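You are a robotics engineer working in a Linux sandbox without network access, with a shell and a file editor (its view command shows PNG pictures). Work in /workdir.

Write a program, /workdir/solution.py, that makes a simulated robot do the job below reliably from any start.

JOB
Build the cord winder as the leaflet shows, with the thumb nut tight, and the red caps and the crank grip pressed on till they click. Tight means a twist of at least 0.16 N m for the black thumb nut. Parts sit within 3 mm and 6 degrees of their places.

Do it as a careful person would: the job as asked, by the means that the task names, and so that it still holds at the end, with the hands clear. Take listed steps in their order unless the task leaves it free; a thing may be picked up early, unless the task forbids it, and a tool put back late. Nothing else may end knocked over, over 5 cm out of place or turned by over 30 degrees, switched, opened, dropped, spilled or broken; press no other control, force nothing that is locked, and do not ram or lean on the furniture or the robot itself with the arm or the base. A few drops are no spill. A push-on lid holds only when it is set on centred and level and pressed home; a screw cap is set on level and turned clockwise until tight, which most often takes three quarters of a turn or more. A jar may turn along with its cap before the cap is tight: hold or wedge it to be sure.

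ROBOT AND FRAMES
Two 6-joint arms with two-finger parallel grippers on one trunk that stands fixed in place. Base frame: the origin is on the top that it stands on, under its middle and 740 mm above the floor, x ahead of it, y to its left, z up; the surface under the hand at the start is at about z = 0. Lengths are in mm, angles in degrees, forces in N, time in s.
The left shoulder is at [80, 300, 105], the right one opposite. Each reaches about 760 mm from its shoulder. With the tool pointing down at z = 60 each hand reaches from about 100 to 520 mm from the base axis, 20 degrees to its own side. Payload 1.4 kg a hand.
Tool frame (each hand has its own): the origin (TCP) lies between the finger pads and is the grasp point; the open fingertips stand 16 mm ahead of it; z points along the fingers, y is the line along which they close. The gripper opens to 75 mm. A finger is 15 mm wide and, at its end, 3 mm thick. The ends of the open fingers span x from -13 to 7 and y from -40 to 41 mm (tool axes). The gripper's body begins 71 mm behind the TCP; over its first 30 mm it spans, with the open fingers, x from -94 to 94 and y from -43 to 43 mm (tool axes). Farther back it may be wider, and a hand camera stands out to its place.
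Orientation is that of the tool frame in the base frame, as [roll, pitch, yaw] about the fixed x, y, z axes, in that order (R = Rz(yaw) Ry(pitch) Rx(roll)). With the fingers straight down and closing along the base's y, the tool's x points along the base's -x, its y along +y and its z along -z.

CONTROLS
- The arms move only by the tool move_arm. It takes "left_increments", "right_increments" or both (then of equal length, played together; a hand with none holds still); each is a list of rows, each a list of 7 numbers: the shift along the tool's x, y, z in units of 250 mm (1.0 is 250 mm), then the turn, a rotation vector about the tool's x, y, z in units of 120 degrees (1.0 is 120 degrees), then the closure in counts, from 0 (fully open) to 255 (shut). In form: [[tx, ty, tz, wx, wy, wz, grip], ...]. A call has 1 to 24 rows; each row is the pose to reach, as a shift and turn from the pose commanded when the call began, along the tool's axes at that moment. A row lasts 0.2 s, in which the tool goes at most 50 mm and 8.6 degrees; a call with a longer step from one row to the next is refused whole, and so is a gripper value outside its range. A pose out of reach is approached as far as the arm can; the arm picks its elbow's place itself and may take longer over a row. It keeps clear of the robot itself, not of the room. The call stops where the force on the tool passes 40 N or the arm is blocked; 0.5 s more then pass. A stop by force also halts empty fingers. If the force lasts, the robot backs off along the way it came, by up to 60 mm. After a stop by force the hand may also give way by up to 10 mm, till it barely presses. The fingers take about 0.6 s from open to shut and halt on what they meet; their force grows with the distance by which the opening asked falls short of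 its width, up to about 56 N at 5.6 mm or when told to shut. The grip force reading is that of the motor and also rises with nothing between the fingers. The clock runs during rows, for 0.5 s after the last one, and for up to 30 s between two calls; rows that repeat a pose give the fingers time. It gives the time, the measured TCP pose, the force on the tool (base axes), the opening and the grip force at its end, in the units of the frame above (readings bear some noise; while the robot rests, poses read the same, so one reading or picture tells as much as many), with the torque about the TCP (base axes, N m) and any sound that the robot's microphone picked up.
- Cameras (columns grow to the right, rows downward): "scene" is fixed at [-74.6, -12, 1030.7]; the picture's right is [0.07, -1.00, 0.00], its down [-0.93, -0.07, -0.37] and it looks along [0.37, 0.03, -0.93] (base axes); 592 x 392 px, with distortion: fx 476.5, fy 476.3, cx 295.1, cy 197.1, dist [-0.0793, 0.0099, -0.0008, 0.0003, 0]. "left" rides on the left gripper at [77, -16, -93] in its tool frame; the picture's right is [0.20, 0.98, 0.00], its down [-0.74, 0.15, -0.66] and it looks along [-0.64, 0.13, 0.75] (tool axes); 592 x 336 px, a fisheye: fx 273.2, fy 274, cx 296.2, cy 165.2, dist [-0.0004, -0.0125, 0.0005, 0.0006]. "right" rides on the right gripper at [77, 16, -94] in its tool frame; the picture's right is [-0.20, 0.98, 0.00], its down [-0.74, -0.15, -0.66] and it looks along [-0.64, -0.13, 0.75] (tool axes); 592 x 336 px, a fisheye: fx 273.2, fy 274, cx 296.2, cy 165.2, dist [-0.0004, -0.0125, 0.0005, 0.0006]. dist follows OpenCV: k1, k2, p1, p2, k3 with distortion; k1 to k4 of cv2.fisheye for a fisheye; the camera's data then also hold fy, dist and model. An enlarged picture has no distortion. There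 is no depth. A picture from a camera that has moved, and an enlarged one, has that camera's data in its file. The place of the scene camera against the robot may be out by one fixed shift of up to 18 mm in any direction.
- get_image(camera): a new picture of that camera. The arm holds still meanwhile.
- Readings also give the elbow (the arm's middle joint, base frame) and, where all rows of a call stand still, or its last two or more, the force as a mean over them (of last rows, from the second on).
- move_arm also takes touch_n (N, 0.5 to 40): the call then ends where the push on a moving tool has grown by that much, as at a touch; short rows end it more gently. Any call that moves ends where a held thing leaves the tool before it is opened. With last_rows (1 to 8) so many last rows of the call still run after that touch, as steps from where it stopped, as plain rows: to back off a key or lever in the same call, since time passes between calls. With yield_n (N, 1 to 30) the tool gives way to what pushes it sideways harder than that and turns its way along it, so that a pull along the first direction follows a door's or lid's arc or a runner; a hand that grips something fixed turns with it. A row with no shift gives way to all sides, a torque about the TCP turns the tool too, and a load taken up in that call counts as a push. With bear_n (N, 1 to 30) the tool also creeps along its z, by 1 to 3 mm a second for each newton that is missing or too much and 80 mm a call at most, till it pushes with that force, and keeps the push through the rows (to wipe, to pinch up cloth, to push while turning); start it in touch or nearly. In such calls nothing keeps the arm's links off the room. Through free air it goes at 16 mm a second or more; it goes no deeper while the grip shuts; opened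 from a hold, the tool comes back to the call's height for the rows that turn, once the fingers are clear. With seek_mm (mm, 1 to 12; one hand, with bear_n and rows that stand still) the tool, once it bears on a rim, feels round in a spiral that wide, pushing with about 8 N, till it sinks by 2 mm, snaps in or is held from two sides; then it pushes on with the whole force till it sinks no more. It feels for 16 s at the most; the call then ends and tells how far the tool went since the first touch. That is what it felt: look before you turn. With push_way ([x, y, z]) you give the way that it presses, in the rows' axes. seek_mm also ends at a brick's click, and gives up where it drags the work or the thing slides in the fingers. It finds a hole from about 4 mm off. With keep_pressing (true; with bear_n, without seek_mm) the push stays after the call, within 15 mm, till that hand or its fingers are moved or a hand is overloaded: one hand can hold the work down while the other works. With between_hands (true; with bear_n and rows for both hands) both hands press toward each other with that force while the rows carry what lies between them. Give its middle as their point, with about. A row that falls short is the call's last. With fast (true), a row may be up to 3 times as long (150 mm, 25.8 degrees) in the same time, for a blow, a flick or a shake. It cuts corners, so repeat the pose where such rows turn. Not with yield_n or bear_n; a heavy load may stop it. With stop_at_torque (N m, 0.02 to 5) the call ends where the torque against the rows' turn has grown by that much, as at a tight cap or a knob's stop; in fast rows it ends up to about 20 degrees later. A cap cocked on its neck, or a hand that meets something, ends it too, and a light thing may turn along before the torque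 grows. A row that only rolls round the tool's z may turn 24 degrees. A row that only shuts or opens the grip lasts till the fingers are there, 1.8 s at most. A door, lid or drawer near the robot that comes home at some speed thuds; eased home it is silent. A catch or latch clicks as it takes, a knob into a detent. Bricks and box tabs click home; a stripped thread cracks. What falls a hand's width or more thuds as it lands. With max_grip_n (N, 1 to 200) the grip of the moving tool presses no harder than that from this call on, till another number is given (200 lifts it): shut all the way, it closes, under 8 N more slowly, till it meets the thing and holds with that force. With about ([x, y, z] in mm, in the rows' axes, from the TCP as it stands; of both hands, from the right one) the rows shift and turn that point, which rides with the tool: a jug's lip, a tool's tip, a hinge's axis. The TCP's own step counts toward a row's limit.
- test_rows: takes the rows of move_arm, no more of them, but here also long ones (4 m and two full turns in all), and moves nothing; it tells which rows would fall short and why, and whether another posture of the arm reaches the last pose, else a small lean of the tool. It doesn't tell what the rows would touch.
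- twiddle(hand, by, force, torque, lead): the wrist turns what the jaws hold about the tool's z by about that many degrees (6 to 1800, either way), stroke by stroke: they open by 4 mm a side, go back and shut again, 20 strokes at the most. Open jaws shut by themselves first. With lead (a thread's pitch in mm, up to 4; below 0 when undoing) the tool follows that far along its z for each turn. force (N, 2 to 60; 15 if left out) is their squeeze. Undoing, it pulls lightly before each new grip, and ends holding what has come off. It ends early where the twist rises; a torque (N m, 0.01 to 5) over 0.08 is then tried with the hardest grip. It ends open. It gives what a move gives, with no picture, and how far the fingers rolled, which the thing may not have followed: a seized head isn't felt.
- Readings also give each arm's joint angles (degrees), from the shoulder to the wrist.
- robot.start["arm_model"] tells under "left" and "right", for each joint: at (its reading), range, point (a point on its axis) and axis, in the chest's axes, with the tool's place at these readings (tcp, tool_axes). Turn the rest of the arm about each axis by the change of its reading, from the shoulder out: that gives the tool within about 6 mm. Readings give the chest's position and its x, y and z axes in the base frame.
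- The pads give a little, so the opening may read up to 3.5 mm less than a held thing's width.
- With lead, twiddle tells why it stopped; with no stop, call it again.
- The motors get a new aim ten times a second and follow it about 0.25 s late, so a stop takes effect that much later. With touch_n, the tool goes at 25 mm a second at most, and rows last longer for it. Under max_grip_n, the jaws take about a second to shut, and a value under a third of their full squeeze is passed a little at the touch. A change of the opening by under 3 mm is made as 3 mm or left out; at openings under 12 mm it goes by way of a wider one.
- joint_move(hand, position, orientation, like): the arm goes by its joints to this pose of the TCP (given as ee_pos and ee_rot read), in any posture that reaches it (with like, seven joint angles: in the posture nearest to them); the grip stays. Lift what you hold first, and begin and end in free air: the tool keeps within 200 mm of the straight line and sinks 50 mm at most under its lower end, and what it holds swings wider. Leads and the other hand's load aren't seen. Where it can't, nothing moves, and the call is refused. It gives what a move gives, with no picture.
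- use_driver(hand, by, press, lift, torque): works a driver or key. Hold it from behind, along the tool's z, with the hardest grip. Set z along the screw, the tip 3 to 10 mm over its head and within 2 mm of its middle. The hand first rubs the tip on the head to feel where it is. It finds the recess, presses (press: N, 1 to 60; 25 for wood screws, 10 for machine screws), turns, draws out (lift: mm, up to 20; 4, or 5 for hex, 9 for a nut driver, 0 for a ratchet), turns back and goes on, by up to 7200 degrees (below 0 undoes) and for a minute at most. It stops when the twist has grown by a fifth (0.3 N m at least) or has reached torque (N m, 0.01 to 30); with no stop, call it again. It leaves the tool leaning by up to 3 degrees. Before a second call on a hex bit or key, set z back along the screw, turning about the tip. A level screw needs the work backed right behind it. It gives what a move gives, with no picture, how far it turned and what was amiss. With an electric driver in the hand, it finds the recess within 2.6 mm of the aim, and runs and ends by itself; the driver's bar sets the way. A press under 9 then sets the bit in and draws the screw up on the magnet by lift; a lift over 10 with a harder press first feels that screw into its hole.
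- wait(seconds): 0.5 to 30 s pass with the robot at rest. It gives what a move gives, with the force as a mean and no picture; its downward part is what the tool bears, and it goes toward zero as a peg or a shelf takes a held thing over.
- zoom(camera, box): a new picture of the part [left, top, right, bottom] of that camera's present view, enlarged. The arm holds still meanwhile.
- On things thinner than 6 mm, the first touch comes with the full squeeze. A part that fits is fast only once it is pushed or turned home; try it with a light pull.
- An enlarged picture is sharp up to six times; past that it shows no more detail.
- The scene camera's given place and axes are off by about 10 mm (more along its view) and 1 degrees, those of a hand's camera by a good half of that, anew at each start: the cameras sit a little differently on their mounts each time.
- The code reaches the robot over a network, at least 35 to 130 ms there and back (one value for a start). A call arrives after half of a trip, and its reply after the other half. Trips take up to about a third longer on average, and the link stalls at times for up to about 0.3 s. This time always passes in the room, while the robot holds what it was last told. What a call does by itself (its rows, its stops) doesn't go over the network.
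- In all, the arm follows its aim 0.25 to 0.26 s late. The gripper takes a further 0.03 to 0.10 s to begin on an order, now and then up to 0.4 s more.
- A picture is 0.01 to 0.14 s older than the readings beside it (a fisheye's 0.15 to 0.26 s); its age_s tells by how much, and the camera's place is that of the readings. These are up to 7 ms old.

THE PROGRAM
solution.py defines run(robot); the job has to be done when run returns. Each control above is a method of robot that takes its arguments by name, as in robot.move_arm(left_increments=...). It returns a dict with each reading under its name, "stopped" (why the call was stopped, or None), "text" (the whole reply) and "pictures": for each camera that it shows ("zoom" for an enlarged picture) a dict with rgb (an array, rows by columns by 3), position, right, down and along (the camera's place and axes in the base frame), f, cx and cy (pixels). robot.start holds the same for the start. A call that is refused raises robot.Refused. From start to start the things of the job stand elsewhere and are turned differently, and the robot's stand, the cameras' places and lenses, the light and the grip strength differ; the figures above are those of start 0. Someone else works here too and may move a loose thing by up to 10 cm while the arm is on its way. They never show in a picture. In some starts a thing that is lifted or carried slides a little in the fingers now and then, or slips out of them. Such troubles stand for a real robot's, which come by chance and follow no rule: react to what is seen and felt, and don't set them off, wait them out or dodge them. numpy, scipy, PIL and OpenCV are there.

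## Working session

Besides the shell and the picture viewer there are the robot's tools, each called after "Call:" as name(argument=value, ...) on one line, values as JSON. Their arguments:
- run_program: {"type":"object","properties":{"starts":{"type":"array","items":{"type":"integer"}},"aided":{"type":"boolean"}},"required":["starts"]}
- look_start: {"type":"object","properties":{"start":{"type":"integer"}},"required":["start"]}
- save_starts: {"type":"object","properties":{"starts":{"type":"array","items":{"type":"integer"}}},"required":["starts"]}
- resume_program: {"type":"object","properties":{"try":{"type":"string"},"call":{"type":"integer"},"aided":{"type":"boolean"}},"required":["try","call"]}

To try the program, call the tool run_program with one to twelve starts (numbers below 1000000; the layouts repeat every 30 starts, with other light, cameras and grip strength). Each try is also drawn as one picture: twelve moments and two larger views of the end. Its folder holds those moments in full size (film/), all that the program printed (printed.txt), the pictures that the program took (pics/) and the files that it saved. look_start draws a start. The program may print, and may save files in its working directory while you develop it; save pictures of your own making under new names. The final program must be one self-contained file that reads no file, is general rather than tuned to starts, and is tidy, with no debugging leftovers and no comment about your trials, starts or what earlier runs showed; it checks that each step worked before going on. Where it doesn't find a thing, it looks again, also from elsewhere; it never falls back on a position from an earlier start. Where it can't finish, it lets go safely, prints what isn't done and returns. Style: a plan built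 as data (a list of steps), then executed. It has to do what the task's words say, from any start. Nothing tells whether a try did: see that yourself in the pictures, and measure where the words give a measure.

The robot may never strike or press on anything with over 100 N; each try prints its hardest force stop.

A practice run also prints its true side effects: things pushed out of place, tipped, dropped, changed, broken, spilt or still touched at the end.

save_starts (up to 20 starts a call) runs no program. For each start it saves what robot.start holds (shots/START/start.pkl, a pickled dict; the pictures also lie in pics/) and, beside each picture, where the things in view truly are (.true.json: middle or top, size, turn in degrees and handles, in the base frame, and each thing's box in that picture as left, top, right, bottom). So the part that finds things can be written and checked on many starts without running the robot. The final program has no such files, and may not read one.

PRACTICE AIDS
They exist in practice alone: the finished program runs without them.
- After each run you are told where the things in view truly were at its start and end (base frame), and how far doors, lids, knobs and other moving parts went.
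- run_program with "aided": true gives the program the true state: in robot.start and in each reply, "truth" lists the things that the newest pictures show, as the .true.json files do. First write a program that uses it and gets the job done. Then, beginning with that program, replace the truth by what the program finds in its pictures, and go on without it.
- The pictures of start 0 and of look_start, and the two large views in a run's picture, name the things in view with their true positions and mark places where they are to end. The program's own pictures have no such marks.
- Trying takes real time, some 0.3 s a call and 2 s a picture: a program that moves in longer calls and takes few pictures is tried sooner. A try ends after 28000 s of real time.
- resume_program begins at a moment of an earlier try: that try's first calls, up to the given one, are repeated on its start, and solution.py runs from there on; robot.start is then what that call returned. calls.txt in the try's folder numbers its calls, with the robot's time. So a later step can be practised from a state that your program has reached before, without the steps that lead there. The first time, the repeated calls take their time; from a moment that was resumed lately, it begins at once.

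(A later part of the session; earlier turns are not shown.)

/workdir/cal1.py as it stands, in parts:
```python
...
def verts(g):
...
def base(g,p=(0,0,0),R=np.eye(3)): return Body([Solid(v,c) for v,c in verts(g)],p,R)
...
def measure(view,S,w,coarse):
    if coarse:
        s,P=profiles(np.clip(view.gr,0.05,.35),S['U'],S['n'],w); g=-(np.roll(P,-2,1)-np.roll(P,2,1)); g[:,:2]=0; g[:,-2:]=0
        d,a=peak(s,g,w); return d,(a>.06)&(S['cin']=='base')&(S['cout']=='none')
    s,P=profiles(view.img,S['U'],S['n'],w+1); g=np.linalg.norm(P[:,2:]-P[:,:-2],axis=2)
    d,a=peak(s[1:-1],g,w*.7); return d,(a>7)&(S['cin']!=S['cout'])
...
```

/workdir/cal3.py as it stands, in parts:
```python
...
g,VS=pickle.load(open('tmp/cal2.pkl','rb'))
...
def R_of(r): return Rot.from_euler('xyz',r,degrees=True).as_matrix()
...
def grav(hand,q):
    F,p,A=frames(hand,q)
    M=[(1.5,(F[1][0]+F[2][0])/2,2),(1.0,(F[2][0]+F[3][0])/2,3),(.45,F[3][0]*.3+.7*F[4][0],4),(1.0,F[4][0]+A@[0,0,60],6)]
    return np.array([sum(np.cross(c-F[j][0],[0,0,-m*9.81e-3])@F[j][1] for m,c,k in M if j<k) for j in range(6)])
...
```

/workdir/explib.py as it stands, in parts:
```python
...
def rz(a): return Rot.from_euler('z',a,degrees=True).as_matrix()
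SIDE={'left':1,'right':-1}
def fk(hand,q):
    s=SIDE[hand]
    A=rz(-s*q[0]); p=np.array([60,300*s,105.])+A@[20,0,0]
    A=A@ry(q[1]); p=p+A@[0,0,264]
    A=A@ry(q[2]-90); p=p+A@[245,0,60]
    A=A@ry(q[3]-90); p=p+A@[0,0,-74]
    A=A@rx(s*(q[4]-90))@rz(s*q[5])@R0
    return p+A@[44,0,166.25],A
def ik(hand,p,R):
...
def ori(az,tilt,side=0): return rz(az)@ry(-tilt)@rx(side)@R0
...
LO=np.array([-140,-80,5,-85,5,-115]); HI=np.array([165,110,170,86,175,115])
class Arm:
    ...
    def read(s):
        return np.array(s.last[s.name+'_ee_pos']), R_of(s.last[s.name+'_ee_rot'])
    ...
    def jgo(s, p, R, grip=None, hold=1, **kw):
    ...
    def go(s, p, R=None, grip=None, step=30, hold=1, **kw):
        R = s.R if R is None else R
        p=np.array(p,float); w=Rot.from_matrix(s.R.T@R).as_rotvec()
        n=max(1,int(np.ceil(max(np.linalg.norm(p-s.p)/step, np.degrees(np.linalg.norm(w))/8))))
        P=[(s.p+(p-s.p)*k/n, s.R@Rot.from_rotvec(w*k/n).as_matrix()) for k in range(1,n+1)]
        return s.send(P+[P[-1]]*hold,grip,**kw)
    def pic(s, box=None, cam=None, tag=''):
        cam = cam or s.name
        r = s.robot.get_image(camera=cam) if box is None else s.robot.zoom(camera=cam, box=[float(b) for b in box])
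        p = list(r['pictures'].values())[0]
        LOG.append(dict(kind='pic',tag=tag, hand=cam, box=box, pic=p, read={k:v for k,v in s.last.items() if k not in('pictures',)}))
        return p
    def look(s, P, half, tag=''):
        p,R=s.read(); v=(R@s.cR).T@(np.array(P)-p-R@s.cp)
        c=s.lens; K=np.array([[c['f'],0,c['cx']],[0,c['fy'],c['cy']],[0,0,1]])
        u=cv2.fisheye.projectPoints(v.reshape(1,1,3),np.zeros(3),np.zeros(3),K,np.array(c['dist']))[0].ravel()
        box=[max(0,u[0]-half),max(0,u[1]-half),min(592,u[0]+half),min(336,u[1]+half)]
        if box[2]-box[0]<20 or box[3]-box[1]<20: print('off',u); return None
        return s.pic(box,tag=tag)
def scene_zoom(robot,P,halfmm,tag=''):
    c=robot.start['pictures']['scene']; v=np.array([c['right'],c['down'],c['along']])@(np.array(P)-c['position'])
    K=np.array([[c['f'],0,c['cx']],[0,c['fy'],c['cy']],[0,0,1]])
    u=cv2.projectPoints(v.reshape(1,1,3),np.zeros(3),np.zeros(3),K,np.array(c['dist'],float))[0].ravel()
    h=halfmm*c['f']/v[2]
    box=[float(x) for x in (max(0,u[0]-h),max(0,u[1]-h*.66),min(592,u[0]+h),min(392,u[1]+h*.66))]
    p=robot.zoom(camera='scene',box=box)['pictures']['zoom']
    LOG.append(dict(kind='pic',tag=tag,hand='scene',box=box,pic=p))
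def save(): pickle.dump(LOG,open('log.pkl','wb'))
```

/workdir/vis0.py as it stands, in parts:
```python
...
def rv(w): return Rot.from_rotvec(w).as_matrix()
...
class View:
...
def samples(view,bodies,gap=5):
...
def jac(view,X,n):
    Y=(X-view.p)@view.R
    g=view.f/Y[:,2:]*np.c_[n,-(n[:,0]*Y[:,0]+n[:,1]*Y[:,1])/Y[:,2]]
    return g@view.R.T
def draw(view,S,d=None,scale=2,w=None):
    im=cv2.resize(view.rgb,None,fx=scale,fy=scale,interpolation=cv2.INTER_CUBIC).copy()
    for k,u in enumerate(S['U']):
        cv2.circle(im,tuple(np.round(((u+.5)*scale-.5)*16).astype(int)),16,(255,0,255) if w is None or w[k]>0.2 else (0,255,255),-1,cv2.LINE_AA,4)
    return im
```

```bash
cd /workdir; cat > cal4.py <<'EOF'
exec(open('cal3.py').read().split("for run in (")[0])
run='004_start0'
for h in('left','right'):
    es=[v for v in VS if v[0]==run and v[1]['hand']==h]; D=[]; prev=None
    for _,e,p,R,ql in es:
        r=e['read']; tp,tR=np.array(r[h+'_ee_pos']),R_of(r[h+'_ee_rot']); v=View(e['pic'])
        if prev is None: cp,cR=tR.T@(v.p-tp),tR.T@v.R; prev=1
        q=ik(h,tp,v.R@cR.T); D.append((q,p*sc,R,v))
    def res(x,raw=False):
        Rb=rv(np.radians(x[3:6])); pb=x[:3]; out=[]; y=x[7:]
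        for q,p,R,v in D:
            tp,tR=fk(h,q+y[:6]); c=tp+tR@(cp+y[6:9]); C=tR@rv(np.radians(y[9:12]))@cR
            out.append(np.r_[c-(pb+Rb@p*(1+x[6]/100)),Rot.from_matrix(C@(Rb@R).T).as_rotvec(degrees=True)])
        out=np.array(out)
        if raw: return out
        return np.r_[(out/[.7,.7,.7,.15,.15,.15]).ravel(),y/([3]*6+[4]*3+[.6]*3)]
    r=least_squares(res,np.r_[330,-58,np.zeros(17)],loss='soft_l1'); o=res(r.x,True)
    print(h,r.x,o.std(0))
    for (q,p,R,v),oo in zip(D,o): print(oo,np.round(q),np.round(p),v.f,v.cx,v.cy)
EOF
python3 cal4.py
```

```text
left [326.6  -58.68  -9.99  -0.03   0.96   0.64  -0.02  -0.69   1.37   0.24   2.72   1.08   3.38  -2.57  -4.55   6.8   -0.43   0.53   0.07] [1.19 1.13 4.98 0.51 0.56 0.22]
[-1.14  0.25 -4.07 -0.55 -0.5  -0.08] [ 31.  -6.  97.  64.  76. -31.] [-89. 277. 240.] 389.0 409.4 426.6
[-0.59 -0.01  0.97  0.13  0.13 -0.08] [ 36.  22.  64.  77.  76. -33.] [-18. 209. 244.] 387.5 413.3 451.8
[ 0.09  0.03  0.54  0.1   0.05 -0.13] [ 10.  21.  71.  79.  63. -66.] [ 47. 360. 215.] 227.6 488.0 488.0
[  0.37   1.27 -13.26  -1.29  -1.46  -0.47] [45. -4. 90. 66. 86. -6.] [-139.  202.  270.] 410.1 303.0 435.6
[-1.56 -1.11 -5.41 -0.23 -0.61 -0.21] [ 48.  11.  82.  76.  85. -17.] [-116.  197.  250.] 406.4 246.8 376.8
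[-0.19  0.03  2.57  0.5   0.5   0.2 ] [ 25.  13.  74.  82.  85. -14.] [-64. 263. 264.] 227.1 487.0 487.0
[  0.64   0.54 -15.89  -1.43  -1.43  -0.51] [ 29. -11. 103.  63.  89.   6.] [-139.  243.  248.] 249.5 535.0 535.0
[ 0.37 -0.31  0.94  0.16  0.22  0.21] [ 25. -14. 105.  66.  87.  -5.] [-145.  282.  234.] 229.8 492.6 492.6
[ 0.16 -1.12  0.64  0.22  0.18  0.14] [ 52.  -4.  95.  75. 104.  42.] [-193.  144.  235.] 324.1 511.5 414.6
[ 4.56 -2.67 -1.66 -0.2   0.27 -0.56] [ 55.   1.  89.  68.  82. -17.] [-154.  194.  249.] 349.4 110.2 424.4
[-0.83  2.6  -9.49 -0.89 -1.07  0.05] [40.  1. 87. 70. 88. -5.] [-118.  214.  264.] 375.6 438.9 427.1
[ 1.15 -0.9   2.02  0.33  0.46  0.18] [ 33.   9.  84.  69.  79. -23.] [-66. 237. 232.] 377.5 435.2 418.1
[-0.05 -0.17  0.5   0.    0.03 -0.03] [ 35.  -3.  88.  82.  77. -57.] [-72. 306. 269.] 404.9 238.8 381.1
[-0.45  0.08  0.32  0.08 -0.04  0.08] [ 64.  14.  77.  77. 114.  56.] [-188.   42.  214.] 407.1 339.8 423.9
[-0.38  0.53  0.49  0.14  0.25  0.07] [ 23.  24.  62.  81.  80. -31.] [  8. 273. 249.] 241.3 517.2 517.2
[0.7  0.58 1.32 0.18 0.22 0.13] [ 17.   6.  78.  80.  77. -39.] [-49. 329. 271.] 229.6 492.2 492.2
[-1.25  0.86 -5.04 -0.31 -0.54 -0.06] [ 40.   7.  78.  80.  91. -11.] [-107.  224.  279.] 366.4 455.8 403.7
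[ 0.43 -0.34  1.    0.23  0.17 -0.05] [ 17.   8.  82.  73.  74. -49.] [-13. 335. 243.] 225.9 484.4 484.4
[-0.8  -0.43 -3.86 -0.45 -0.37 -0.14] [ 37.  -3.  84.  82.  68. -51.] [-90. 282. 282.] 379.5 160.4 432.8
[ 0.68  0.04 -7.24 -0.63 -0.45  0.12] [ 16. -13. 100.  72.  70. -46.] [-104.  351.  252.] 373.3 443.2 399.2
[ 0.41 -1.89  1.    0.32  0.23  0.07] [48. -4. 91. 78. 92. 11.] [-186.  207.  267.] 391.7 401.9 377.8
[-0.04  1.86 -0.02 -0.02  0.14  0.16] [ 10.   8.  81.  77.  69. -62.] [  0. 371. 241.] 310.2 525.0 387.5
right [330.42 -60.32   5.91   0.06   0.69   1.05  -0.76   1.3    0.62  -1.57   1.11   2.46  -1.31  -2.71  -3.01   1.59  -0.1    0.01   0.05] [1.06 1.51 2.38 0.27 0.21 0.21]
[ 0.41  1.02 -2.15 -0.02 -0.09  0.26] [ 19. -12. 105.  60.  86. -14.] [-104. -195.  223.] 244.7 67.0 524.7
[ 1.62  5.36  4.46 -0.9   0.59  0.25] [ 28.   8.  81.  79.  78. -38.] [ -47. -176.  252.] 389.3 183.2 404.0
[-0.14  0.4   0.25  0.07 -0.03 -0.08] [ 48. -10.  99.  62.  97.  19.] [-172.  -62.  238.] 409.8 278.3 443.4
[-0.29 -2.52  2.1  -0.2   0.07  0.03] [ 16.   7.  85.  66.  79. -33.] [ -15. -203.  234.] 250.5 54.5 537.2
[ 0.15 -0.35  0.23  0.17  0.17  0.03] [ 23.  12.  79.  82.  72. 110.] [ 30.  35. 306.] 408.1 332.2 429.2
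[-1.73 -1.18  0.02 -0.14 -0.12 -0.24] [18.  5. 83. 82. 89. -8.] [ -89. -183.  269.] 138.0 295.8 295.8
[-0.72 -0.2  -0.03 -0.1  -0.02 -0.03] [ 46. -15.  96.  72.  95.  14.] [-190. -105.  267.] 401.6 222.7 436.0
[ 1.12 -0.21 -1.96  0.09 -0.04 -0.09] [33.  3. 89. 75. 91. -8.] [-108. -135.  249.] 330.8 87.4 399.2
[-0.36 -0.74 -1.49  0.25 -0.03  0.21] [ 43.   4.  77.  79.  82. -28.] [ -89. -110.  284.] 407.1 339.6 448.3
[-0.5  -0.21  0.46 -0.13  0.2  -0.09] [ 22.  -9.  92.  82.  67. -61.] [ -69. -221.  266.] 407.7 334.4 418.0
[-0.08  0.48  0.63 -0.12  0.3   0.1 ] [ 23.  -7.  94.  78.  64. -61.] [ -57. -206.  245.] 404.9 352.8 422.6
[-0.22  0.27  0.4  -0.08  0.04  0.09] [43. -3. 91. 78. 94. 10.] [-168. -100.  262.] 386.3 175.8 398.6
[-0.22 -0.13  0.06  0.14 -0.09  0.06] [ 53.   7.  84.  74. 103.  45.] [-168.   23.  235.] 409.1 270.4 426.2
[-0.78 -0.4  -2.12  0.03 -0.16 -0.12] [ 28.  -1.  86.  81.  91. -13.] [-113. -169.  281.] 231.3 95.7 496.0
[-0.07  0.13  0.38 -0.08  0.04 -0.08] [ 48. -14. 100.  69. 101.  19.] [-190.  -92.  249.] 388.0 179.6 442.8
[-0.15  0.87  0.4  -0.07 -0.04 -0.34] [ 48. -17. 109.  65. 105.  33.] [-200.  -77.  218.] 347.7 108.2 434.2
[ 3.46  0.4  -8.85  0.63 -0.39  0.56] [ 26. -15. 100.  69.  85. -18.] [-134. -189.  262.] 340.5 98.8 427.2
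[ 0.91  0.57  0.8  -0.17  0.3   0.04] [ 48.  -4.  84.  82.  85. -11.] [-160. -116.  287.] 396.5 387.5 411.6
[-0.02 -0.   -1.88  0.16 -0.03 -0.04] [ 23. -11.  97.  81.  63. -56.] [ -92. -216.  251.] 392.2 400.5 413.3
[ 0.97 -0.89 -2.34  0.19 -0.07  0.47] [ 36. -20. 105.  72.  83. -16.] [-172. -176.  252.] 408.5 263.7 393.3
[ 1.16  1.99  0.6  -0.22  0.35 -0.16] [ 29.  -4.  92.  71.  81. -31.] [ -85. -178.  253.] 379.3 160.2 419.4
[-1.13 -2.39 -0.07  0.1  -0.12 -0.07] [ 20.  -3.  96.  69.  74. -38.] [ -63. -201.  230.] 368.5 139.6 410.3
```

```bash
cd /workdir; cat > cal5.py <<'EOF'
exec(open('cal3.py').read().split("for run in (")[0])
from cal1 import *
from PIL import Image
g,VS0=pickle.load(open('tmp/cal2.pkl','rb'))
g=dict(lx=65,ly=131,h=14,r=2.5,sy=56,sx=0,bh=20,br=16,sr=6,sh=128,tr=4,th=142,ky=-86,kx=42,kw=20,kh=46,kr=3,py=-86,px=21,pr=4,ph=87,cx=55,cy=121,cr=4.5,ch=2.5)
VS=[]; groups={}
for run,e,p,R,ql in VS0:
    v=View(e['pic']); h=e['hand']; r=e['read']; tp,tR=np.array(r[h+'_ee_pos']),R_of(r[h+'_ee_rot'])
    if (run,h) not in groups: groups[run,h]=[]; cp,cR=tR.T@(v.p-tp),tR.T@v.R; prev=ik(h,[400,300*SIDE[h],170],ori(0,25))
    v.qq=ik(h,tp,v.R@cR.T); v.sg=np.sign(v.qq-prev); prev=v.qq; v.gv=grav(h,v.qq); v.cp,v.cR,v.h=cp,cR,h
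    v.p,v.R,v.q=p*sc,R,ql; v.info=None; groups[run,h].append(v); VS.append(v)
def predict(v,x):
    y=x[3:]; tp,tR=fk(v.h,v.qq+y[:6]+y[12:18]*v.gv+y[18:24]*v.sg); Rb=rz(x[2])
    return Rb.T@(tp+tR@(v.cp+y[6:9])-np.r_[x[:2],0]),Rb.T@tR@rv(np.radians(y[9:12]))@v.cR
X={k:np.r_[335,-56,np.zeros(25)] for k in groups}
keys=[k for k in g if k not in('ly','sx')]
for outer in range(3):
    for k,vs in groups.items():
        def res(x,raw=False):
            o=np.array([np.r_[(pr:=predict(v,x))[0]-v.p,Rot.from_matrix(pr[1]@v.R.T).as_rotvec(degrees=True)] for v in vs])
            if raw: return o
            return np.r_[(o/[.7,.7,.7,.15,.15,.15]*(np.array([v.q>.66 for v in vs])[:,None]*.9+.1)).ravel(),x[3:]/([3]*6+[4]*3+[.6]*3+[1]*12)]
        X[k]=least_squares(res,X[k],loss='soft_l1',max_nfev=15).x; o=res(X[k],True)
        print(k,o.std(0),np.median(np.abs(o),0)*1.48)
        if outer==2: print('   ',X[k][:3],X[k][3:9],X[k][9:15],X[k][15:21],X[k][21:])
        for v in vs: v.p,v.R=predict(v,X[k])
    if outer==2: break
    for it,w in enumerate([5,4,3,3,2.5,2,2,2,2,2,2,1.5,1.5,1.5]):
        B=base(g); V0=verts(g)
        dV=[[(a[0]-b[0])/.01 for a,b in zip(verts({**g,k:g[k]+.01}),V0)] for k in keys]
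        H=np.eye(len(keys))*1.; bb=np.zeros(len(keys)); keep=[]
        for v in VS:
            S=samples(v,[B],3); d,ok=measure(v,S,w,0)
            gr=jac(v,S['X'],S['n']); Jc=-np.c_[gr,np.cross(S['X']-v.p,gr)]
            Jg=np.zeros((len(d),len(keys)))
            for si in np.unique(S['solid']):
                m=S['solid']==si; e=S['e'][m]; t=S['t'][m][:,None]
                for k in range(len(keys)):
                    Jg[m,k]=np.sum(gr[m]*(dV[k][si][e[:,0]]*(1-t)+dV[k][si][e[:,1]]*t),1)
            wt=ok*np.clip(1-(d/w)**2,0,1)**2; v.q=wt.mean(); v.S,v.wt,v.d=S,wt,d
            A=np.linalg.inv(Jc.T@(Jc*wt[:,None])+np.diag([1/2**2]*3+[1/.01**2]*3)); C=Jc.T@(Jg*wt[:,None]); bc=Jc.T@(wt*d)
            keep.append((A,C,bc))
            H+=Jg.T@(Jg*wt[:,None])-C.T@A@C; bb+=Jg.T@(wt*d)-C.T@A@bc
        x=np.linalg.solve(H,bb)*(it>3)
        for k,dx in zip(keys,x): g[k]+=dx
        for v,(A,C,bc) in zip(VS,keep):
            y=A@(bc-C@x); v.p=v.p+y[:3]; v.R=rv(y[3:])@v.R
    print(np.mean([v.q for v in VS]),np.median(np.abs(np.concatenate([v.d[v.wt>0] for v in VS]))),{k:round(float(x),2) for k,x in g.items()})
EOF
time python3 cal5.py
```

```text
('004_start0', 'left') [2.96 2.31 4.79 0.54 0.67 0.27] [1.9  2.8  3.38 0.45 0.39 0.33]
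('004_start0', 'right') [1.8  1.91 2.32 0.31 0.3  0.19] [0.87 1.56 1.7  0.13 0.2  0.12]
('004_start7', 'left') [3.44 4.65 4.78 0.52 0.57 0.14] [3.08 4.64 2.05 0.38 0.25 0.1 ]
('004_start7', 'right') [1.57 1.44 2.23 0.29 0.34 0.16] [1.51 0.97 2.36 0.32 0.23 0.11]
0.6032951801204359 0.19218607246875763 {'lx': 64.89, 'ly': 131.0, 'h': 15.59, 'r': 3.13, 'sy': 55.71, 'sx': 0.0, 'bh': 20.0, 'br': 16.0, 'sr': 6.0, 'sh': 128.56, 'tr': 3.82, 'th': 142.44, 'ky': -85.81, 'kx': 42.08, 'kw': 20.05, 'kh': 47.39, 'kr': 2.95, 'py': -85.76, 'px': 21.11, 'pr': 3.99, 'ph': 87.95, 'cx': 54.56, 'cy': 120.56, 'cr': 4.4, 'ch': 4.69}
('004_start0', 'left') [4.51 2.94 4.13 0.49 0.87 0.24] [1.9  1.81 4.   0.4  0.35 0.14]
('004_start0', 'right') [1.54 2.36 3.37 0.55 0.36 0.2 ] [0.73 1.08 1.   0.27 0.21 0.21]
('004_start7', 'left') [4.49 4.94 3.24 0.53 0.59 0.55] [1.64 2.21 2.51 0.48 0.6  0.18]
('004_start7', 'right') [1.31 0.95 1.9  0.28 0.24 0.22] [0.56 0.54 1.55 0.17 0.16 0.17]
0.6386060329137088 0.18503767251968384 {'lx': 64.93, 'ly': 131.0, 'h': 16.04, 'r': 3.57, 'sy': 55.57, 'sx': 0.0, 'bh': 20.0, 'br': 16.0, 'sr': 5.99, 'sh': 128.94, 'tr': 3.79, 'th': 142.31, 'ky': -85.88, 'kx': 42.08, 'kw': 19.99, 'kh': 47.54, 'kr': 2.86, 'py': -85.87, 'px': 21.14, 'pr': 4.0, 'ph': 88.13, 'cx': 54.42, 'cy': 120.27, 'cr': 4.61, 'ch': 4.34}
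('004_start0', 'left') [1.   1.03 5.02 0.5  0.57 0.17] [0.89 0.8  1.45 0.39 0.22 0.1 ]
    [325.08 -59.83  -0.09] [-0.    0.61 -0.41  2.8   1.57  3.12] [-3.66 -4.14  3.44 -0.4  -0.13  0.07] [-0.   -0.    0.08  0.88  0.94  0.  ] [-0.03 -0.06 -0.1   0.01  0.03 -0.06]
('004_start0', 'right') [4.39 3.24 3.56 0.71 0.82 0.29] [0.59 0.6  1.4  0.24 0.17 0.17]
    [340.98 -64.46  -0.57] [-0.    0.36 -2.62 -0.55  2.93 -1.19] [-2.69 -1.13 -0.16  0.01 -0.18 -0.01] [-0.    0.06  0.48  0.01  0.28  0.  ] [-0.07  0.02  0.01  0.03 -0.04 -0.05]
('004_start7', 'left') [1.88 1.54 4.83 0.44 0.61 0.22] [1.69 1.13 2.59 0.34 0.38 0.13]
    [329.66 -59.34  -0.99] [ 0.    1.42 -0.27  0.78  0.72 -2.28] [-10.75   2.42  13.79  -0.36  -0.14   0.  ] [ 0.   -0.02 -0.25  1.93 -0.22 -0.  ] [-0.08 -0.25 -0.25 -0.06  0.   -0.04]
('004_start7', 'right') [0.88 0.93 2.04 0.22 0.24 0.13] [0.59 0.46 1.26 0.13 0.13 0.14]
    [341.99 -65.28  -0.57] [ 0.   -0.13 -2.15 -0.93  2.78 -0.4 ] [-2.23 -0.1  -9.48 -0.15 -0.43 -0.02] [-0.    0.08  0.37  0.2   0.33 -0.  ] [-0.03  0.    0.03  0.08 -0.09 -0.06]
real	0m30.178s
user	0m29.967s
sys	0m0.400s
```

```bash
cd /workdir; cat > cal6.py <<'EOF'
exec(open('cal5.py').read().split("for outer in")[0])
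g.update(h=16,r=3,sh=129,th=142.5,kh=47.5,ph=88)
B=base(g)
import sys
def armjac(v,x):
    p,R=predict(v,x); J=np.zeros((6,len(x)))
    for k in range(len(x)):
        y=x.copy(); y[k]+=1e-3; a,A=predict(v,y); J[:,k]=np.r_[a-p,Rot.from_matrix(A@R.T).as_rotvec()]/1e-3
    return J
PR=np.r_[30,30,10,[3]*6+[4]*3+[.6]*3+[.5]*6+[.2]*6]
for k,vs in groups.items():
    x=X[k]
    for it in range(6):
        H=np.diag(1/PR**2); b=-(x-np.r_[335,-56,np.zeros(25)])/PR**2
        for v in vs:
            p,R=predict(v,x); J=armjac(v,x); e=np.r_[v.p-p,Rot.from_matrix(v.R@R.T).as_rotvec()]
            W=1/np.r_[[2]*3,[.006]*3]**2*(v.q>.62)/(1+(it>2)*np.sum((e/np.r_[[2]*3,[.006]*3])**2)/6)
            H+=J.T@(J*W[:,None]); b+=J.T@(W*e)
        x=x+np.linalg.solve(H,b)
    for v in vs: v.dev=np.zeros(6)
    for it,(w,sp) in enumerate([(8,.3),(6,.3),(5,.3),(4,.3),(4,.3),(3,.5),(3,.5),(2,1),(2,1),(2,1),(2,1)]):
        H=np.diag(1/PR**2); b=-(x-np.r_[335,-56,np.zeros(25)])/PR**2; keep=[]; Pd=np.diag(1/(sp*np.r_[[1]*3,[.005]*3])**2)
        for v in vs:
            p,R=predict(v,x); v.p=p+v.dev[:3]; v.R=rv(v.dev[3:])@R; J=armjac(v,x)
            S=samples(v,[B],3); d,ok=measure(v,S,w,0); gr=jac(v,S['X'],S['n']); Jc=-np.c_[gr,np.cross(S['X']-v.p,gr)]
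            wt=ok*np.clip(1-(d/w)**2,0,1)**2; v.q=wt.mean(); v.S,v.wt,v.d=S,wt,d
            wt=wt/(w/2)**2
            Hc=Jc.T@(Jc*wt[:,None]); bc=Jc.T@(wt*d); A=np.linalg.inv(Hc+Pd); bd=bc-Pd@v.dev
            H+=J.T@(Hc-Hc@A@Hc)@J; b+=J.T@(bc-Hc@A@bd); keep.append((A,Hc@J,bd))
        dx=np.linalg.solve(H,b); x=x+dx
        for v,(A,C,bd) in zip(vs,keep): v.dev=v.dev+A@(bd-C@dx)
    o=np.array([v.dev for v in vs])*[1,1,1,57.3,57.3,57.3]
    print(k,o.std(0),np.array([v.q for v in vs])); print('   ',x[:3],x[3:9],x[9:15],x[15:21],x[21:])
vs=groups['004_start0','left']
Image.fromarray(np.hstack([draw(v,v.S,scale=1.5,w=v.wt) for v in (vs[3],vs[6])])).save('tmp/a.png')
EOF
time python3 cal6.py
```

```text
('004_start0', 'left') [0.51 0.52 1.28 0.22 0.17 0.1 ] [0.7  0.67 0.76 0.76 0.6  0.85 0.76 0.79 0.81 0.73 0.58 0.73 0.81 0.8  0.78 0.84 0.64 0.84 0.78 0.6  0.75 0.65]
    [329.76 -58.15   0.73] [-0.36  0.79 -0.56  3.02  1.84  3.54] [-3.49 -3.93  2.15 -0.36  0.02  0.07] [ 0.    0.    0.04  0.64 -0.13  0.  ] [-0.07 -0.03 -0.13  0.   -0.06 -0.02]
('004_start0', 'right') [0.74 0.79 1.23 0.21 0.14 0.1 ] [0.62 0.61 0.73 0.66 0.59 0.74 0.7  0.62 0.69 0.67 0.67 0.64 0.75 0.71 0.7  0.69 0.56 0.7  0.59 0.66 0.6  0.59]
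    [340.35 -63.41  -0.1 ] [ 0.59  0.58 -2.37  0.21  2.9  -1.14] [-0.04 -2.79  4.02  0.08 -0.26  0.09] [ 0.    0.08  0.13  0.62 -0.15  0.  ] [-0.11 -0.07  0.03  0.03  0.   -0.04]
('004_start7', 'left') [0.53 0.46 1.09 0.2  0.15 0.1 ] [0.72 0.72 0.64 0.68 0.65 0.82 0.71 0.74 0.71 0.66 0.69 0.72 0.81 0.8  0.76 0.66 0.69 0.63 0.79 0.73 0.68 0.55]
    [334.36 -56.84   0.31] [-0.05  0.31  0.25  0.75  1.24 -1.19] [-12.09   4.77  11.99  -0.23  -0.12  -0.1 ] [ 0.    0.01 -0.05  0.23 -0.32  0.  ] [-0.04 -0.02 -0.07  0.   -0.05 -0.07]
('004_start7', 'right') [0.59 0.55 1.13 0.14 0.16 0.1 ] [0.62 0.6  0.75 0.67 0.64 0.72 0.73 0.58 0.7  0.64 0.69 0.65 0.76 0.72 0.71 0.7  0.59 0.72 0.58 0.69 0.6  0.57]
    [342.86 -62.08  -0.27] [ 0.65  0.88 -3.08  0.04  2.85 -0.17] [-0.2  -1.04 -4.94 -0.12 -0.47  0.04] [ 0.    0.02  0.19  0.28 -0.03  0.  ] [-0.1   0.04  0.03 -0.02 -0.03 -0.04]
real	0m11.938s
user	0m11.747s
sys	0m0.368s
```

View /workdir/tmp/a.png

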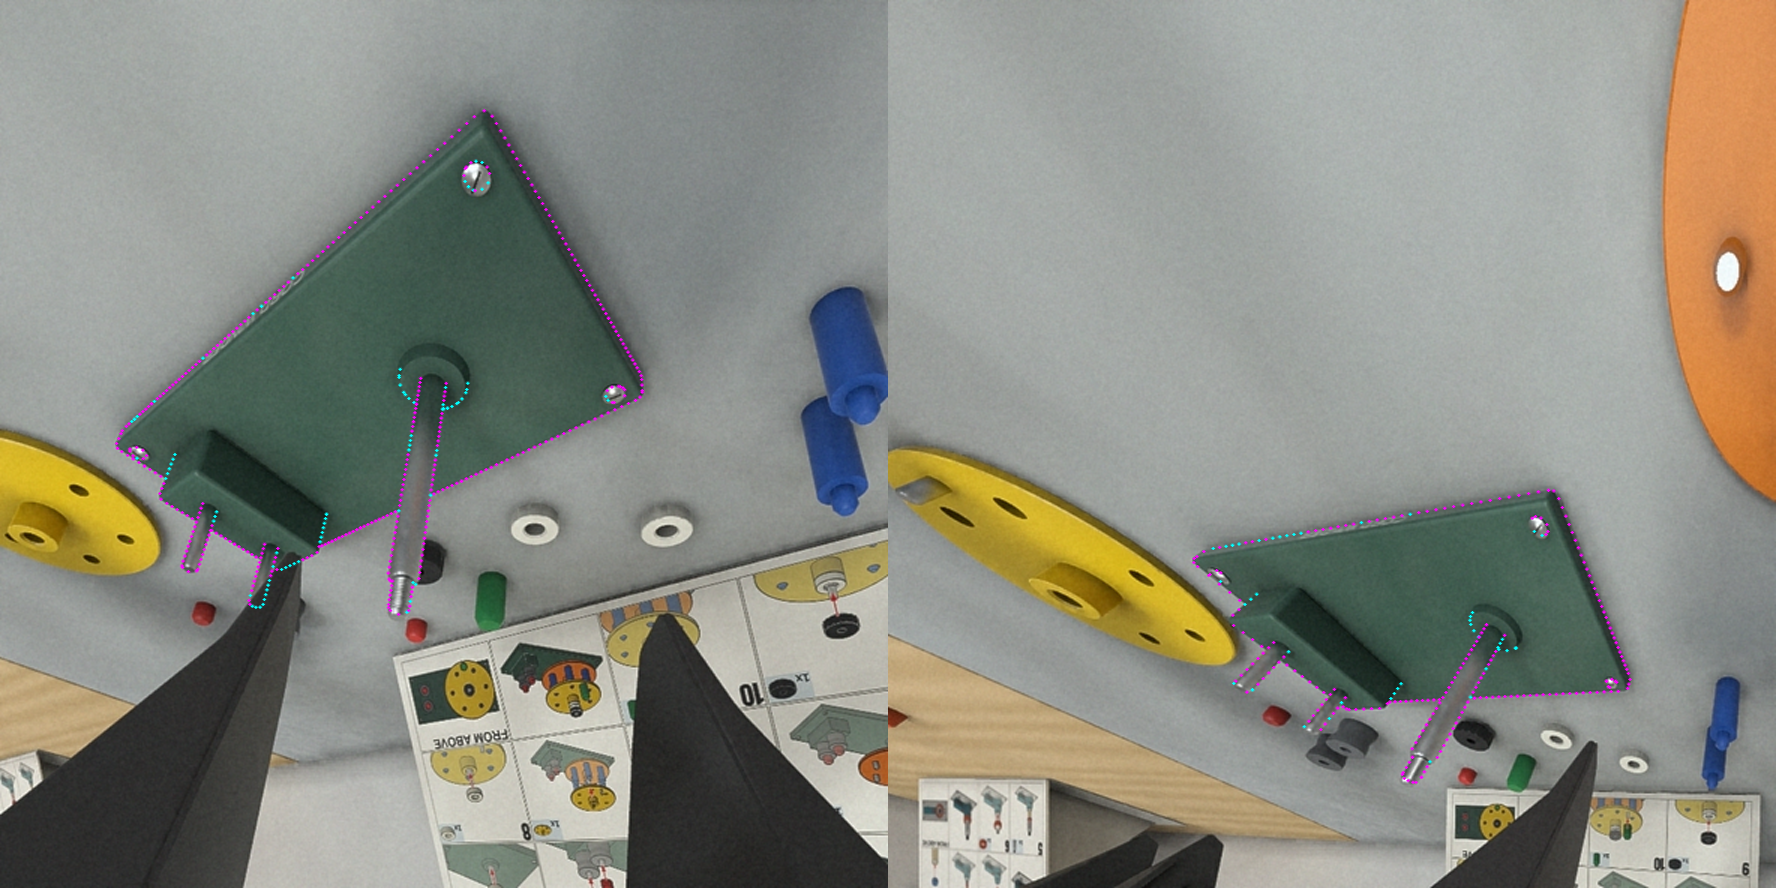

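```bash
cd /workdir; cat explib.py > solution.py; cat >> solution.py <<'EOF'
import sys
def run(robot):
    sys.stdout, old = open('out.txt','w'), sys.stdout
    try: body(robot)
    finally: save(); sys.stdout.close(); sys.stdout=old
def ok(h,p,R):
    q=ik(h,p,R); return np.all(q>LO+1) and np.all(q<HI-1)
def body(robot):
    L,R=Arm(robot,'left'),Arm(robot,'right')
    T=robot.start['truth']
    for A in (L,R):
        s=SIDE[A.name]
        A.jgo([300,s*380,150],ori(s*25,0))
        for g in (0,128,255,0):
            A.go(A.p,grip=g,hold=4); A.pic([150,70,440,336],tag='fing')
    sc=robot.start['pictures']['scene']['position']
    if abs(sc[1]-721)<30:
        p=np.array([330,330,130.]); d=sc-(p+[0,0,80]); d/=np.linalg.norm(d)
        z=np.array([0,0,-1.]); z-=d*(d@z); z/=np.linalg.norm(z)
        for Rt in (np.c_[np.cross(d,z),d,z],np.c_[d,np.cross(z,d),z],np.c_[-np.cross(d,z),-d,z]):
            if ok('left',p,Rt):
                L.jgo(p,Rt); scene_zoom(robot,p-Rt@[20,0,70],170,'hand')
        p=np.array([330,330,250.]); d=sc-p; d/=np.linalg.norm(d)
        for a in range(0,360,10):
            x=np.cross(d,[0,0,1.]); x/=np.linalg.norm(x); Rt=np.c_[x,np.cross(d,x),d]@rz(a)
            if ok('left',p,Rt) and abs(ik('left',p,Rt)[5])<100:
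                print('front',a,ik('left',p,Rt))
    for A,names in ((L,('orange disc','blue peg','white ring')),(R,('yellow disc','grey roller','red cap','black thumb nut','green crank grip'))):
        s=SIDE[A.name]
        for n in names:
            c=[np.array(t['centre']) for t in T if t['name']==n]
            c=min(c,key=lambda c:np.hypot(c[0]-60,c[1]-300*s))
            az0=np.degrees(np.arctan2(c[1]-300*s,c[0]-60))
            for daz,tilt,z,back in ((0,10,100,40),(40,15,100,40),(-40,15,100,40),(0,35,125,140),(0,-10,100,10)):
                Rt=ori(az0+daz,tilt); p=np.r_[c[:2],z]-rz(az0+daz)@[back,0,0]
                if not ok(A.name,p,Rt): continue
                cam=p+Rt@A.cp
                if min(np.hypot(*(x[:2]-[335,0])) for x in (cam,p))<75 or np.hypot(*(cam[:2]-[60,300*s]))<110: continue
                A.jgo([A.p[0],A.p[1],160],A.R) if ok(A.name,[A.p[0],A.p[1],160],A.R) else None
                A.jgo([p[0],p[1],160],Rt) if ok(A.name,[p[0],p[1],160],Rt) else None
                A.jgo(p,Rt)
                A.look(c,150 if 'disc' in n else 70,n)
        A.jgo([A.p[0],A.p[1],160],ori(0,25)); A.jgo([350,s*300,170],ori(0,25))
EOF
```

```text
(no output)
```

Call:
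run_program(starts=[7,0], aided=true)

```text
start 7: the program ran to its end; ended at 122 s after 106 calls; force stops 0; side effects: none; picture: runs/005_start7/film.png
truly, at the start (base frame, mm): orange disc middle [230.0, 218.0, 16.0], turned -119.0 degrees; yellow disc middle [254.0, -323.0, 14.0], turned -57.0 degrees; white ring middle [463.0, 82.0, 5.0], turned -100.0 degrees; white ring middle [438.0, 28.0, 5.0], turned -69.0 degrees; blue peg middle [382.0, 240.0, 31.0], turned -80.0 degrees; blue peg middle [377.0, 185.0, 31.0], turned -121.0 degrees; blue peg middle [366.0, 125.0, 31.0], turned -86.0 degrees; blue peg middle [550.0, 237.0, 31.0], turned -79.0 degrees; blue peg middle [508.0, 226.0, 31.0], turned -86.0 degrees; blue peg middle [450.0, 133.0, 31.0], turned -91.0 degrees; grey roller middle [406.0, -243.0, 15.0], turned -126.0 degrees; grey roller middle [438.0, -314.0, 15.0], turned -113.0 degrees; black thumb nut middle [480.0, -76.0, 9.0], turned -100.0 degrees; green crank grip middle [464.0, -126.0, 20.0], turned -90.0 degrees; red cap middle [480.0, -244.0, 8.0], turned -58.0 degrees; red cap middle [385.0, -305.0, 8.0], turned -105.0 degrees
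truly, at the end (base frame, mm): orange disc middle [230.0, 218.0, 16.0], turned -119.0 degrees; yellow disc middle [254.0, -323.0, 14.0], turned -57.0 degrees; white ring middle [463.0, 82.0, 5.0], turned -100.0 degrees; white ring middle [438.0, 28.0, 5.0], turned -69.0 degrees; blue peg middle [382.0, 240.0, 31.0], turned -80.0 degrees; blue peg middle [377.0, 185.0, 31.0], turned -121.0 degrees; blue peg middle [366.0, 125.0, 31.0], turned -86.0 degrees; blue peg middle [550.0, 237.0, 31.0], turned -79.0 degrees; blue peg middle [508.0, 226.0, 31.0], turned -86.0 degrees; blue peg middle [450.0, 133.0, 31.0], turned -91.0 degrees; grey roller middle [406.0, -243.0, 15.0], turned -126.0 degrees; grey roller middle [438.0, -314.0, 15.0], turned -113.0 degrees; black thumb nut middle [480.0, -76.0, 9.0], turned -100.0 degrees; green crank grip middle [464.0, -126.0, 20.0], turned -90.0 degrees; red cap middle [480.0, -244.0, 8.0], turned -58.0 degrees; red cap middle [385.0, -305.0, 8.0], turned -105.0 degrees

start 0: the program ran to its end; ended at 119 s after 106 calls; force stops 0; side effects: none; picture: runs/005_start0/film.png
truly, at the start (base frame, mm): orange disc middle [220.0, 218.0, 16.0], turned -95.0 degrees; yellow disc middle [274.0, -310.0, 14.0], turned -92.0 degrees; white ring middle [504.0, 40.0, 5.0], turned -77.0 degrees; white ring middle [461.0, -28.0, 5.0], turned -55.0 degrees; blue peg middle [336.0, 276.0, 31.0], turned -78.0 degrees; blue peg middle [398.0, 213.0, 31.0], turned -121.0 degrees; blue peg middle [463.0, 133.0, 31.0], turned -80.0 degrees; blue peg middle [529.0, 298.0, 31.0], turned -121.0 degrees; blue peg middle [468.0, 241.0, 31.0], turned -53.0 degrees; blue peg middle [410.0, 148.0, 31.0], turned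 -58.0 degrees; grey roller middle [446.0, -265.0, 15.0], turned -83.0 degrees; grey roller middle [469.0, -324.0, 15.0], turned -93.0 degrees; black thumb nut middle [450.0, -116.0, 9.0], turned -111.0 degrees; green crank grip middle [506.0, -93.0, 20.0], turned -108.0 degrees; red cap middle [415.0, -338.0, 8.0], turned -60.0 degrees; red cap middle [530.0, -189.0, 8.0], turned -108.0 degrees
truly, at the end (base frame, mm): orange disc middle [220.0, 218.0, 16.0], turned -95.0 degrees; yellow disc middle [274.0, -310.0, 14.0], turned -92.0 degrees; white ring middle [504.0, 40.0, 5.0], turned -77.0 degrees; white ring middle [461.0, -28.0, 5.0], turned -55.0 degrees; blue peg middle [336.0, 276.0, 31.0], turned -78.0 degrees; blue peg middle [398.0, 213.0, 31.0], turned -121.0 degrees; blue peg middle [463.0, 133.0, 31.0], turned -80.0 degrees; blue peg middle [529.0, 298.0, 31.0], turned -121.0 degrees; blue peg middle [468.0, 241.0, 31.0], turned -53.0 degrees; blue peg middle [410.0, 148.0, 31.0], turned -58.0 degrees; grey roller middle [446.0, -265.0, 15.0], turned -83.0 degrees; grey roller middle [469.0, -324.0, 15.0], turned -93.0 degrees; black thumb nut middle [450.0, -116.0, 9.0], turned -111.0 degrees; green crank grip middle [506.0, -93.0, 20.0], turned -108.0 degrees; red cap middle [415.0, -338.0, 8.0], turned -60.0 degrees; red cap middle [530.0, -189.0, 8.0], turned -108.0 degrees
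```

```bash
cd /workdir; grep front runs/005_start7/out.txt | head -5; python3 - <<'EOF'
from vis0 import *
from PIL import Image
L=[e for e in pickle.load(open('runs/005_start7/log.pkl','rb')) if e['kind']=='pic']
print([(k,e['tag']) for k,e in enumerate(L)])
H=[e for e in L if e['tag']=='hand']
ims=[Image.fromarray(e['pic']['rgb']).resize((888,590),Image.LANCZOS) for e in H]
M=Image.new('RGB',(1776,1180))
for k,i in enumerate(ims): M.paste(i,((k%2)*888,(k//2)*590))
M.save('tmp/a.png')
for e in H: print(e['pic']['f'])
ims=[np.array(Image.fromarray((255*(e['pic']['rgb']/255.)**.6).astype(np.uint8))) for e in L[:3]]
Image.fromarray(np.hstack(ims)).save('tmp/b.png')
EOF
```

```text
[(0, 'fing'), (1, 'fing'), (2, 'fing'), (3, 'fing'), (4, 'fing'), (5, 'fing'), (6, 'fing'), (7, 'fing'), (8, 'orange disc'), (9, 'orange disc'), (10, 'blue peg'), (11, 'blue peg'), (12, 'blue peg'), (13, 'blue peg'), (14, 'white ring'), (15, 'white ring'), (16, 'white ring'), (17, 'yellow disc'), (18, 'yellow disc'), (19, 'yellow disc'), (20, 'grey roller'), (21, 'grey roller'), (22, 'grey roller'), (23, 'red cap'), (24, 'red cap'), (25, 'red cap'), (26, 'red cap'), (27, 'black thumb nut'), (28, 'black thumb nut'), (29, 'black thumb nut'), (30, 'green crank grip'), (31, 'green crank grip'), (32, 'green crank grip')]
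```

View /workdir/tmp/a.png

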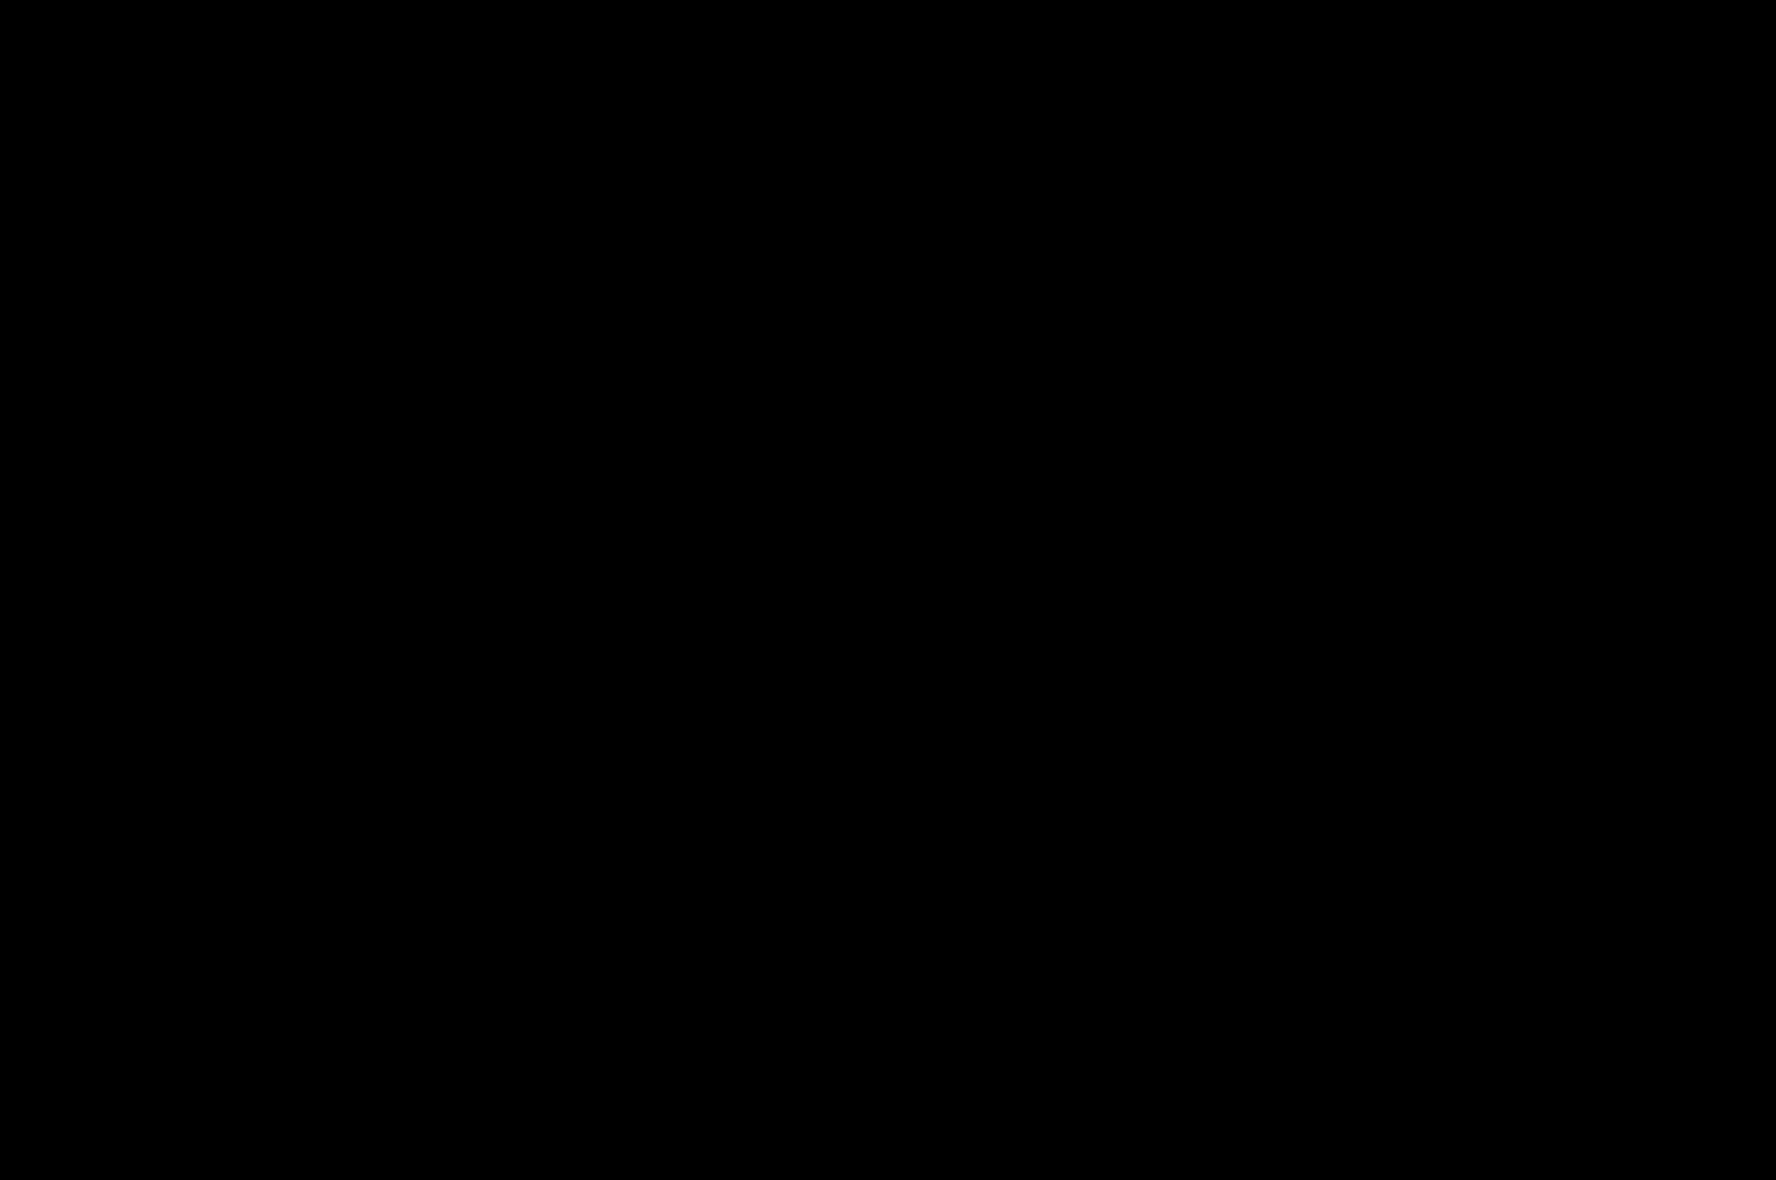

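View /workdir/tmp/b.png

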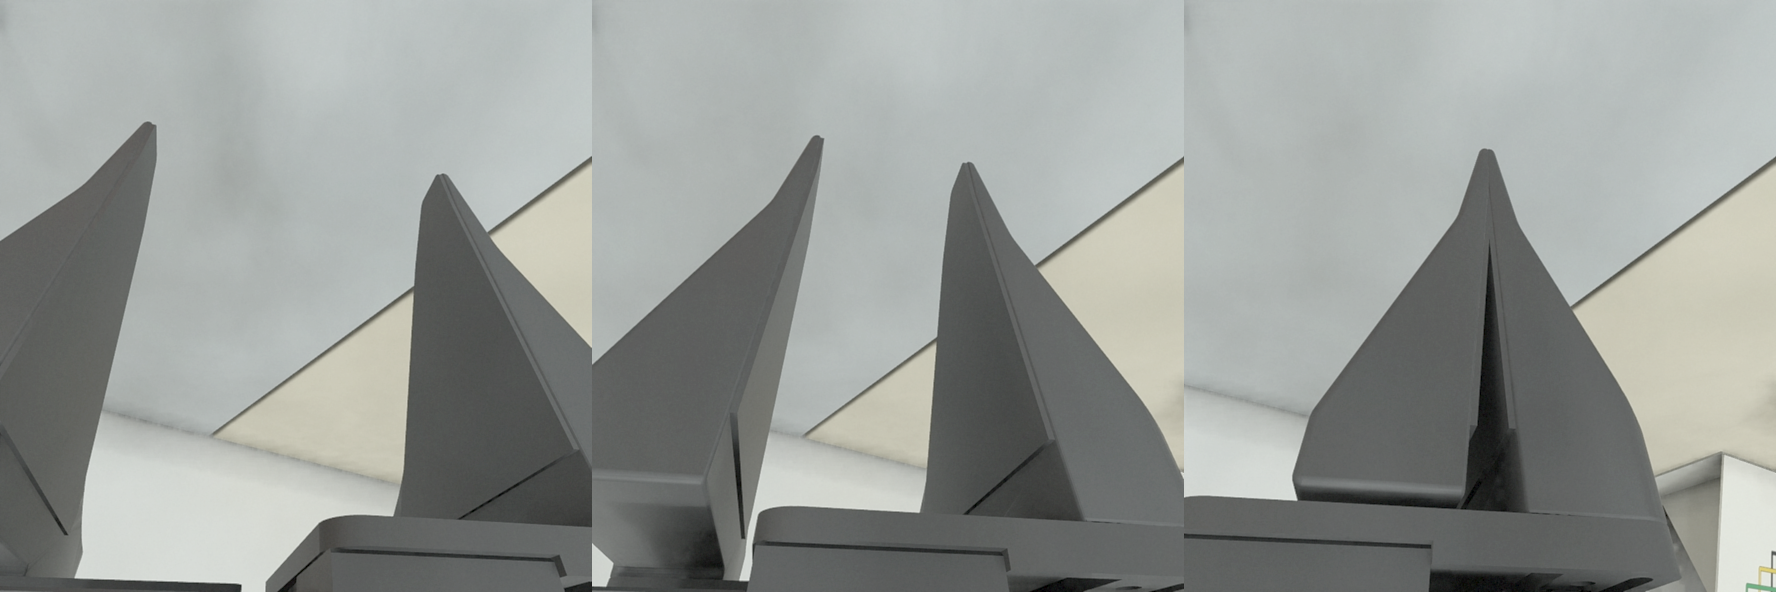

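```bash
cd /workdir; python3 - <<'EOF'
from vis0 import *
from PIL import Image
L=[e for e in pickle.load(open('runs/005_start7/log.pkl','rb')) if e['kind']=='pic']
ims=[cv2.resize(L[k]['pic']['rgb'][::-1,::-1],(440,440),interpolation=cv2.INTER_AREA) for k in (8,9,11,13,14,17,19,22,25,29,32,16)]
Image.fromarray(np.vstack([np.hstack(ims[k:k+4]) for k in (0,4,8)])).save('tmp/a.png')
EOF
```

```text
(no output)
```

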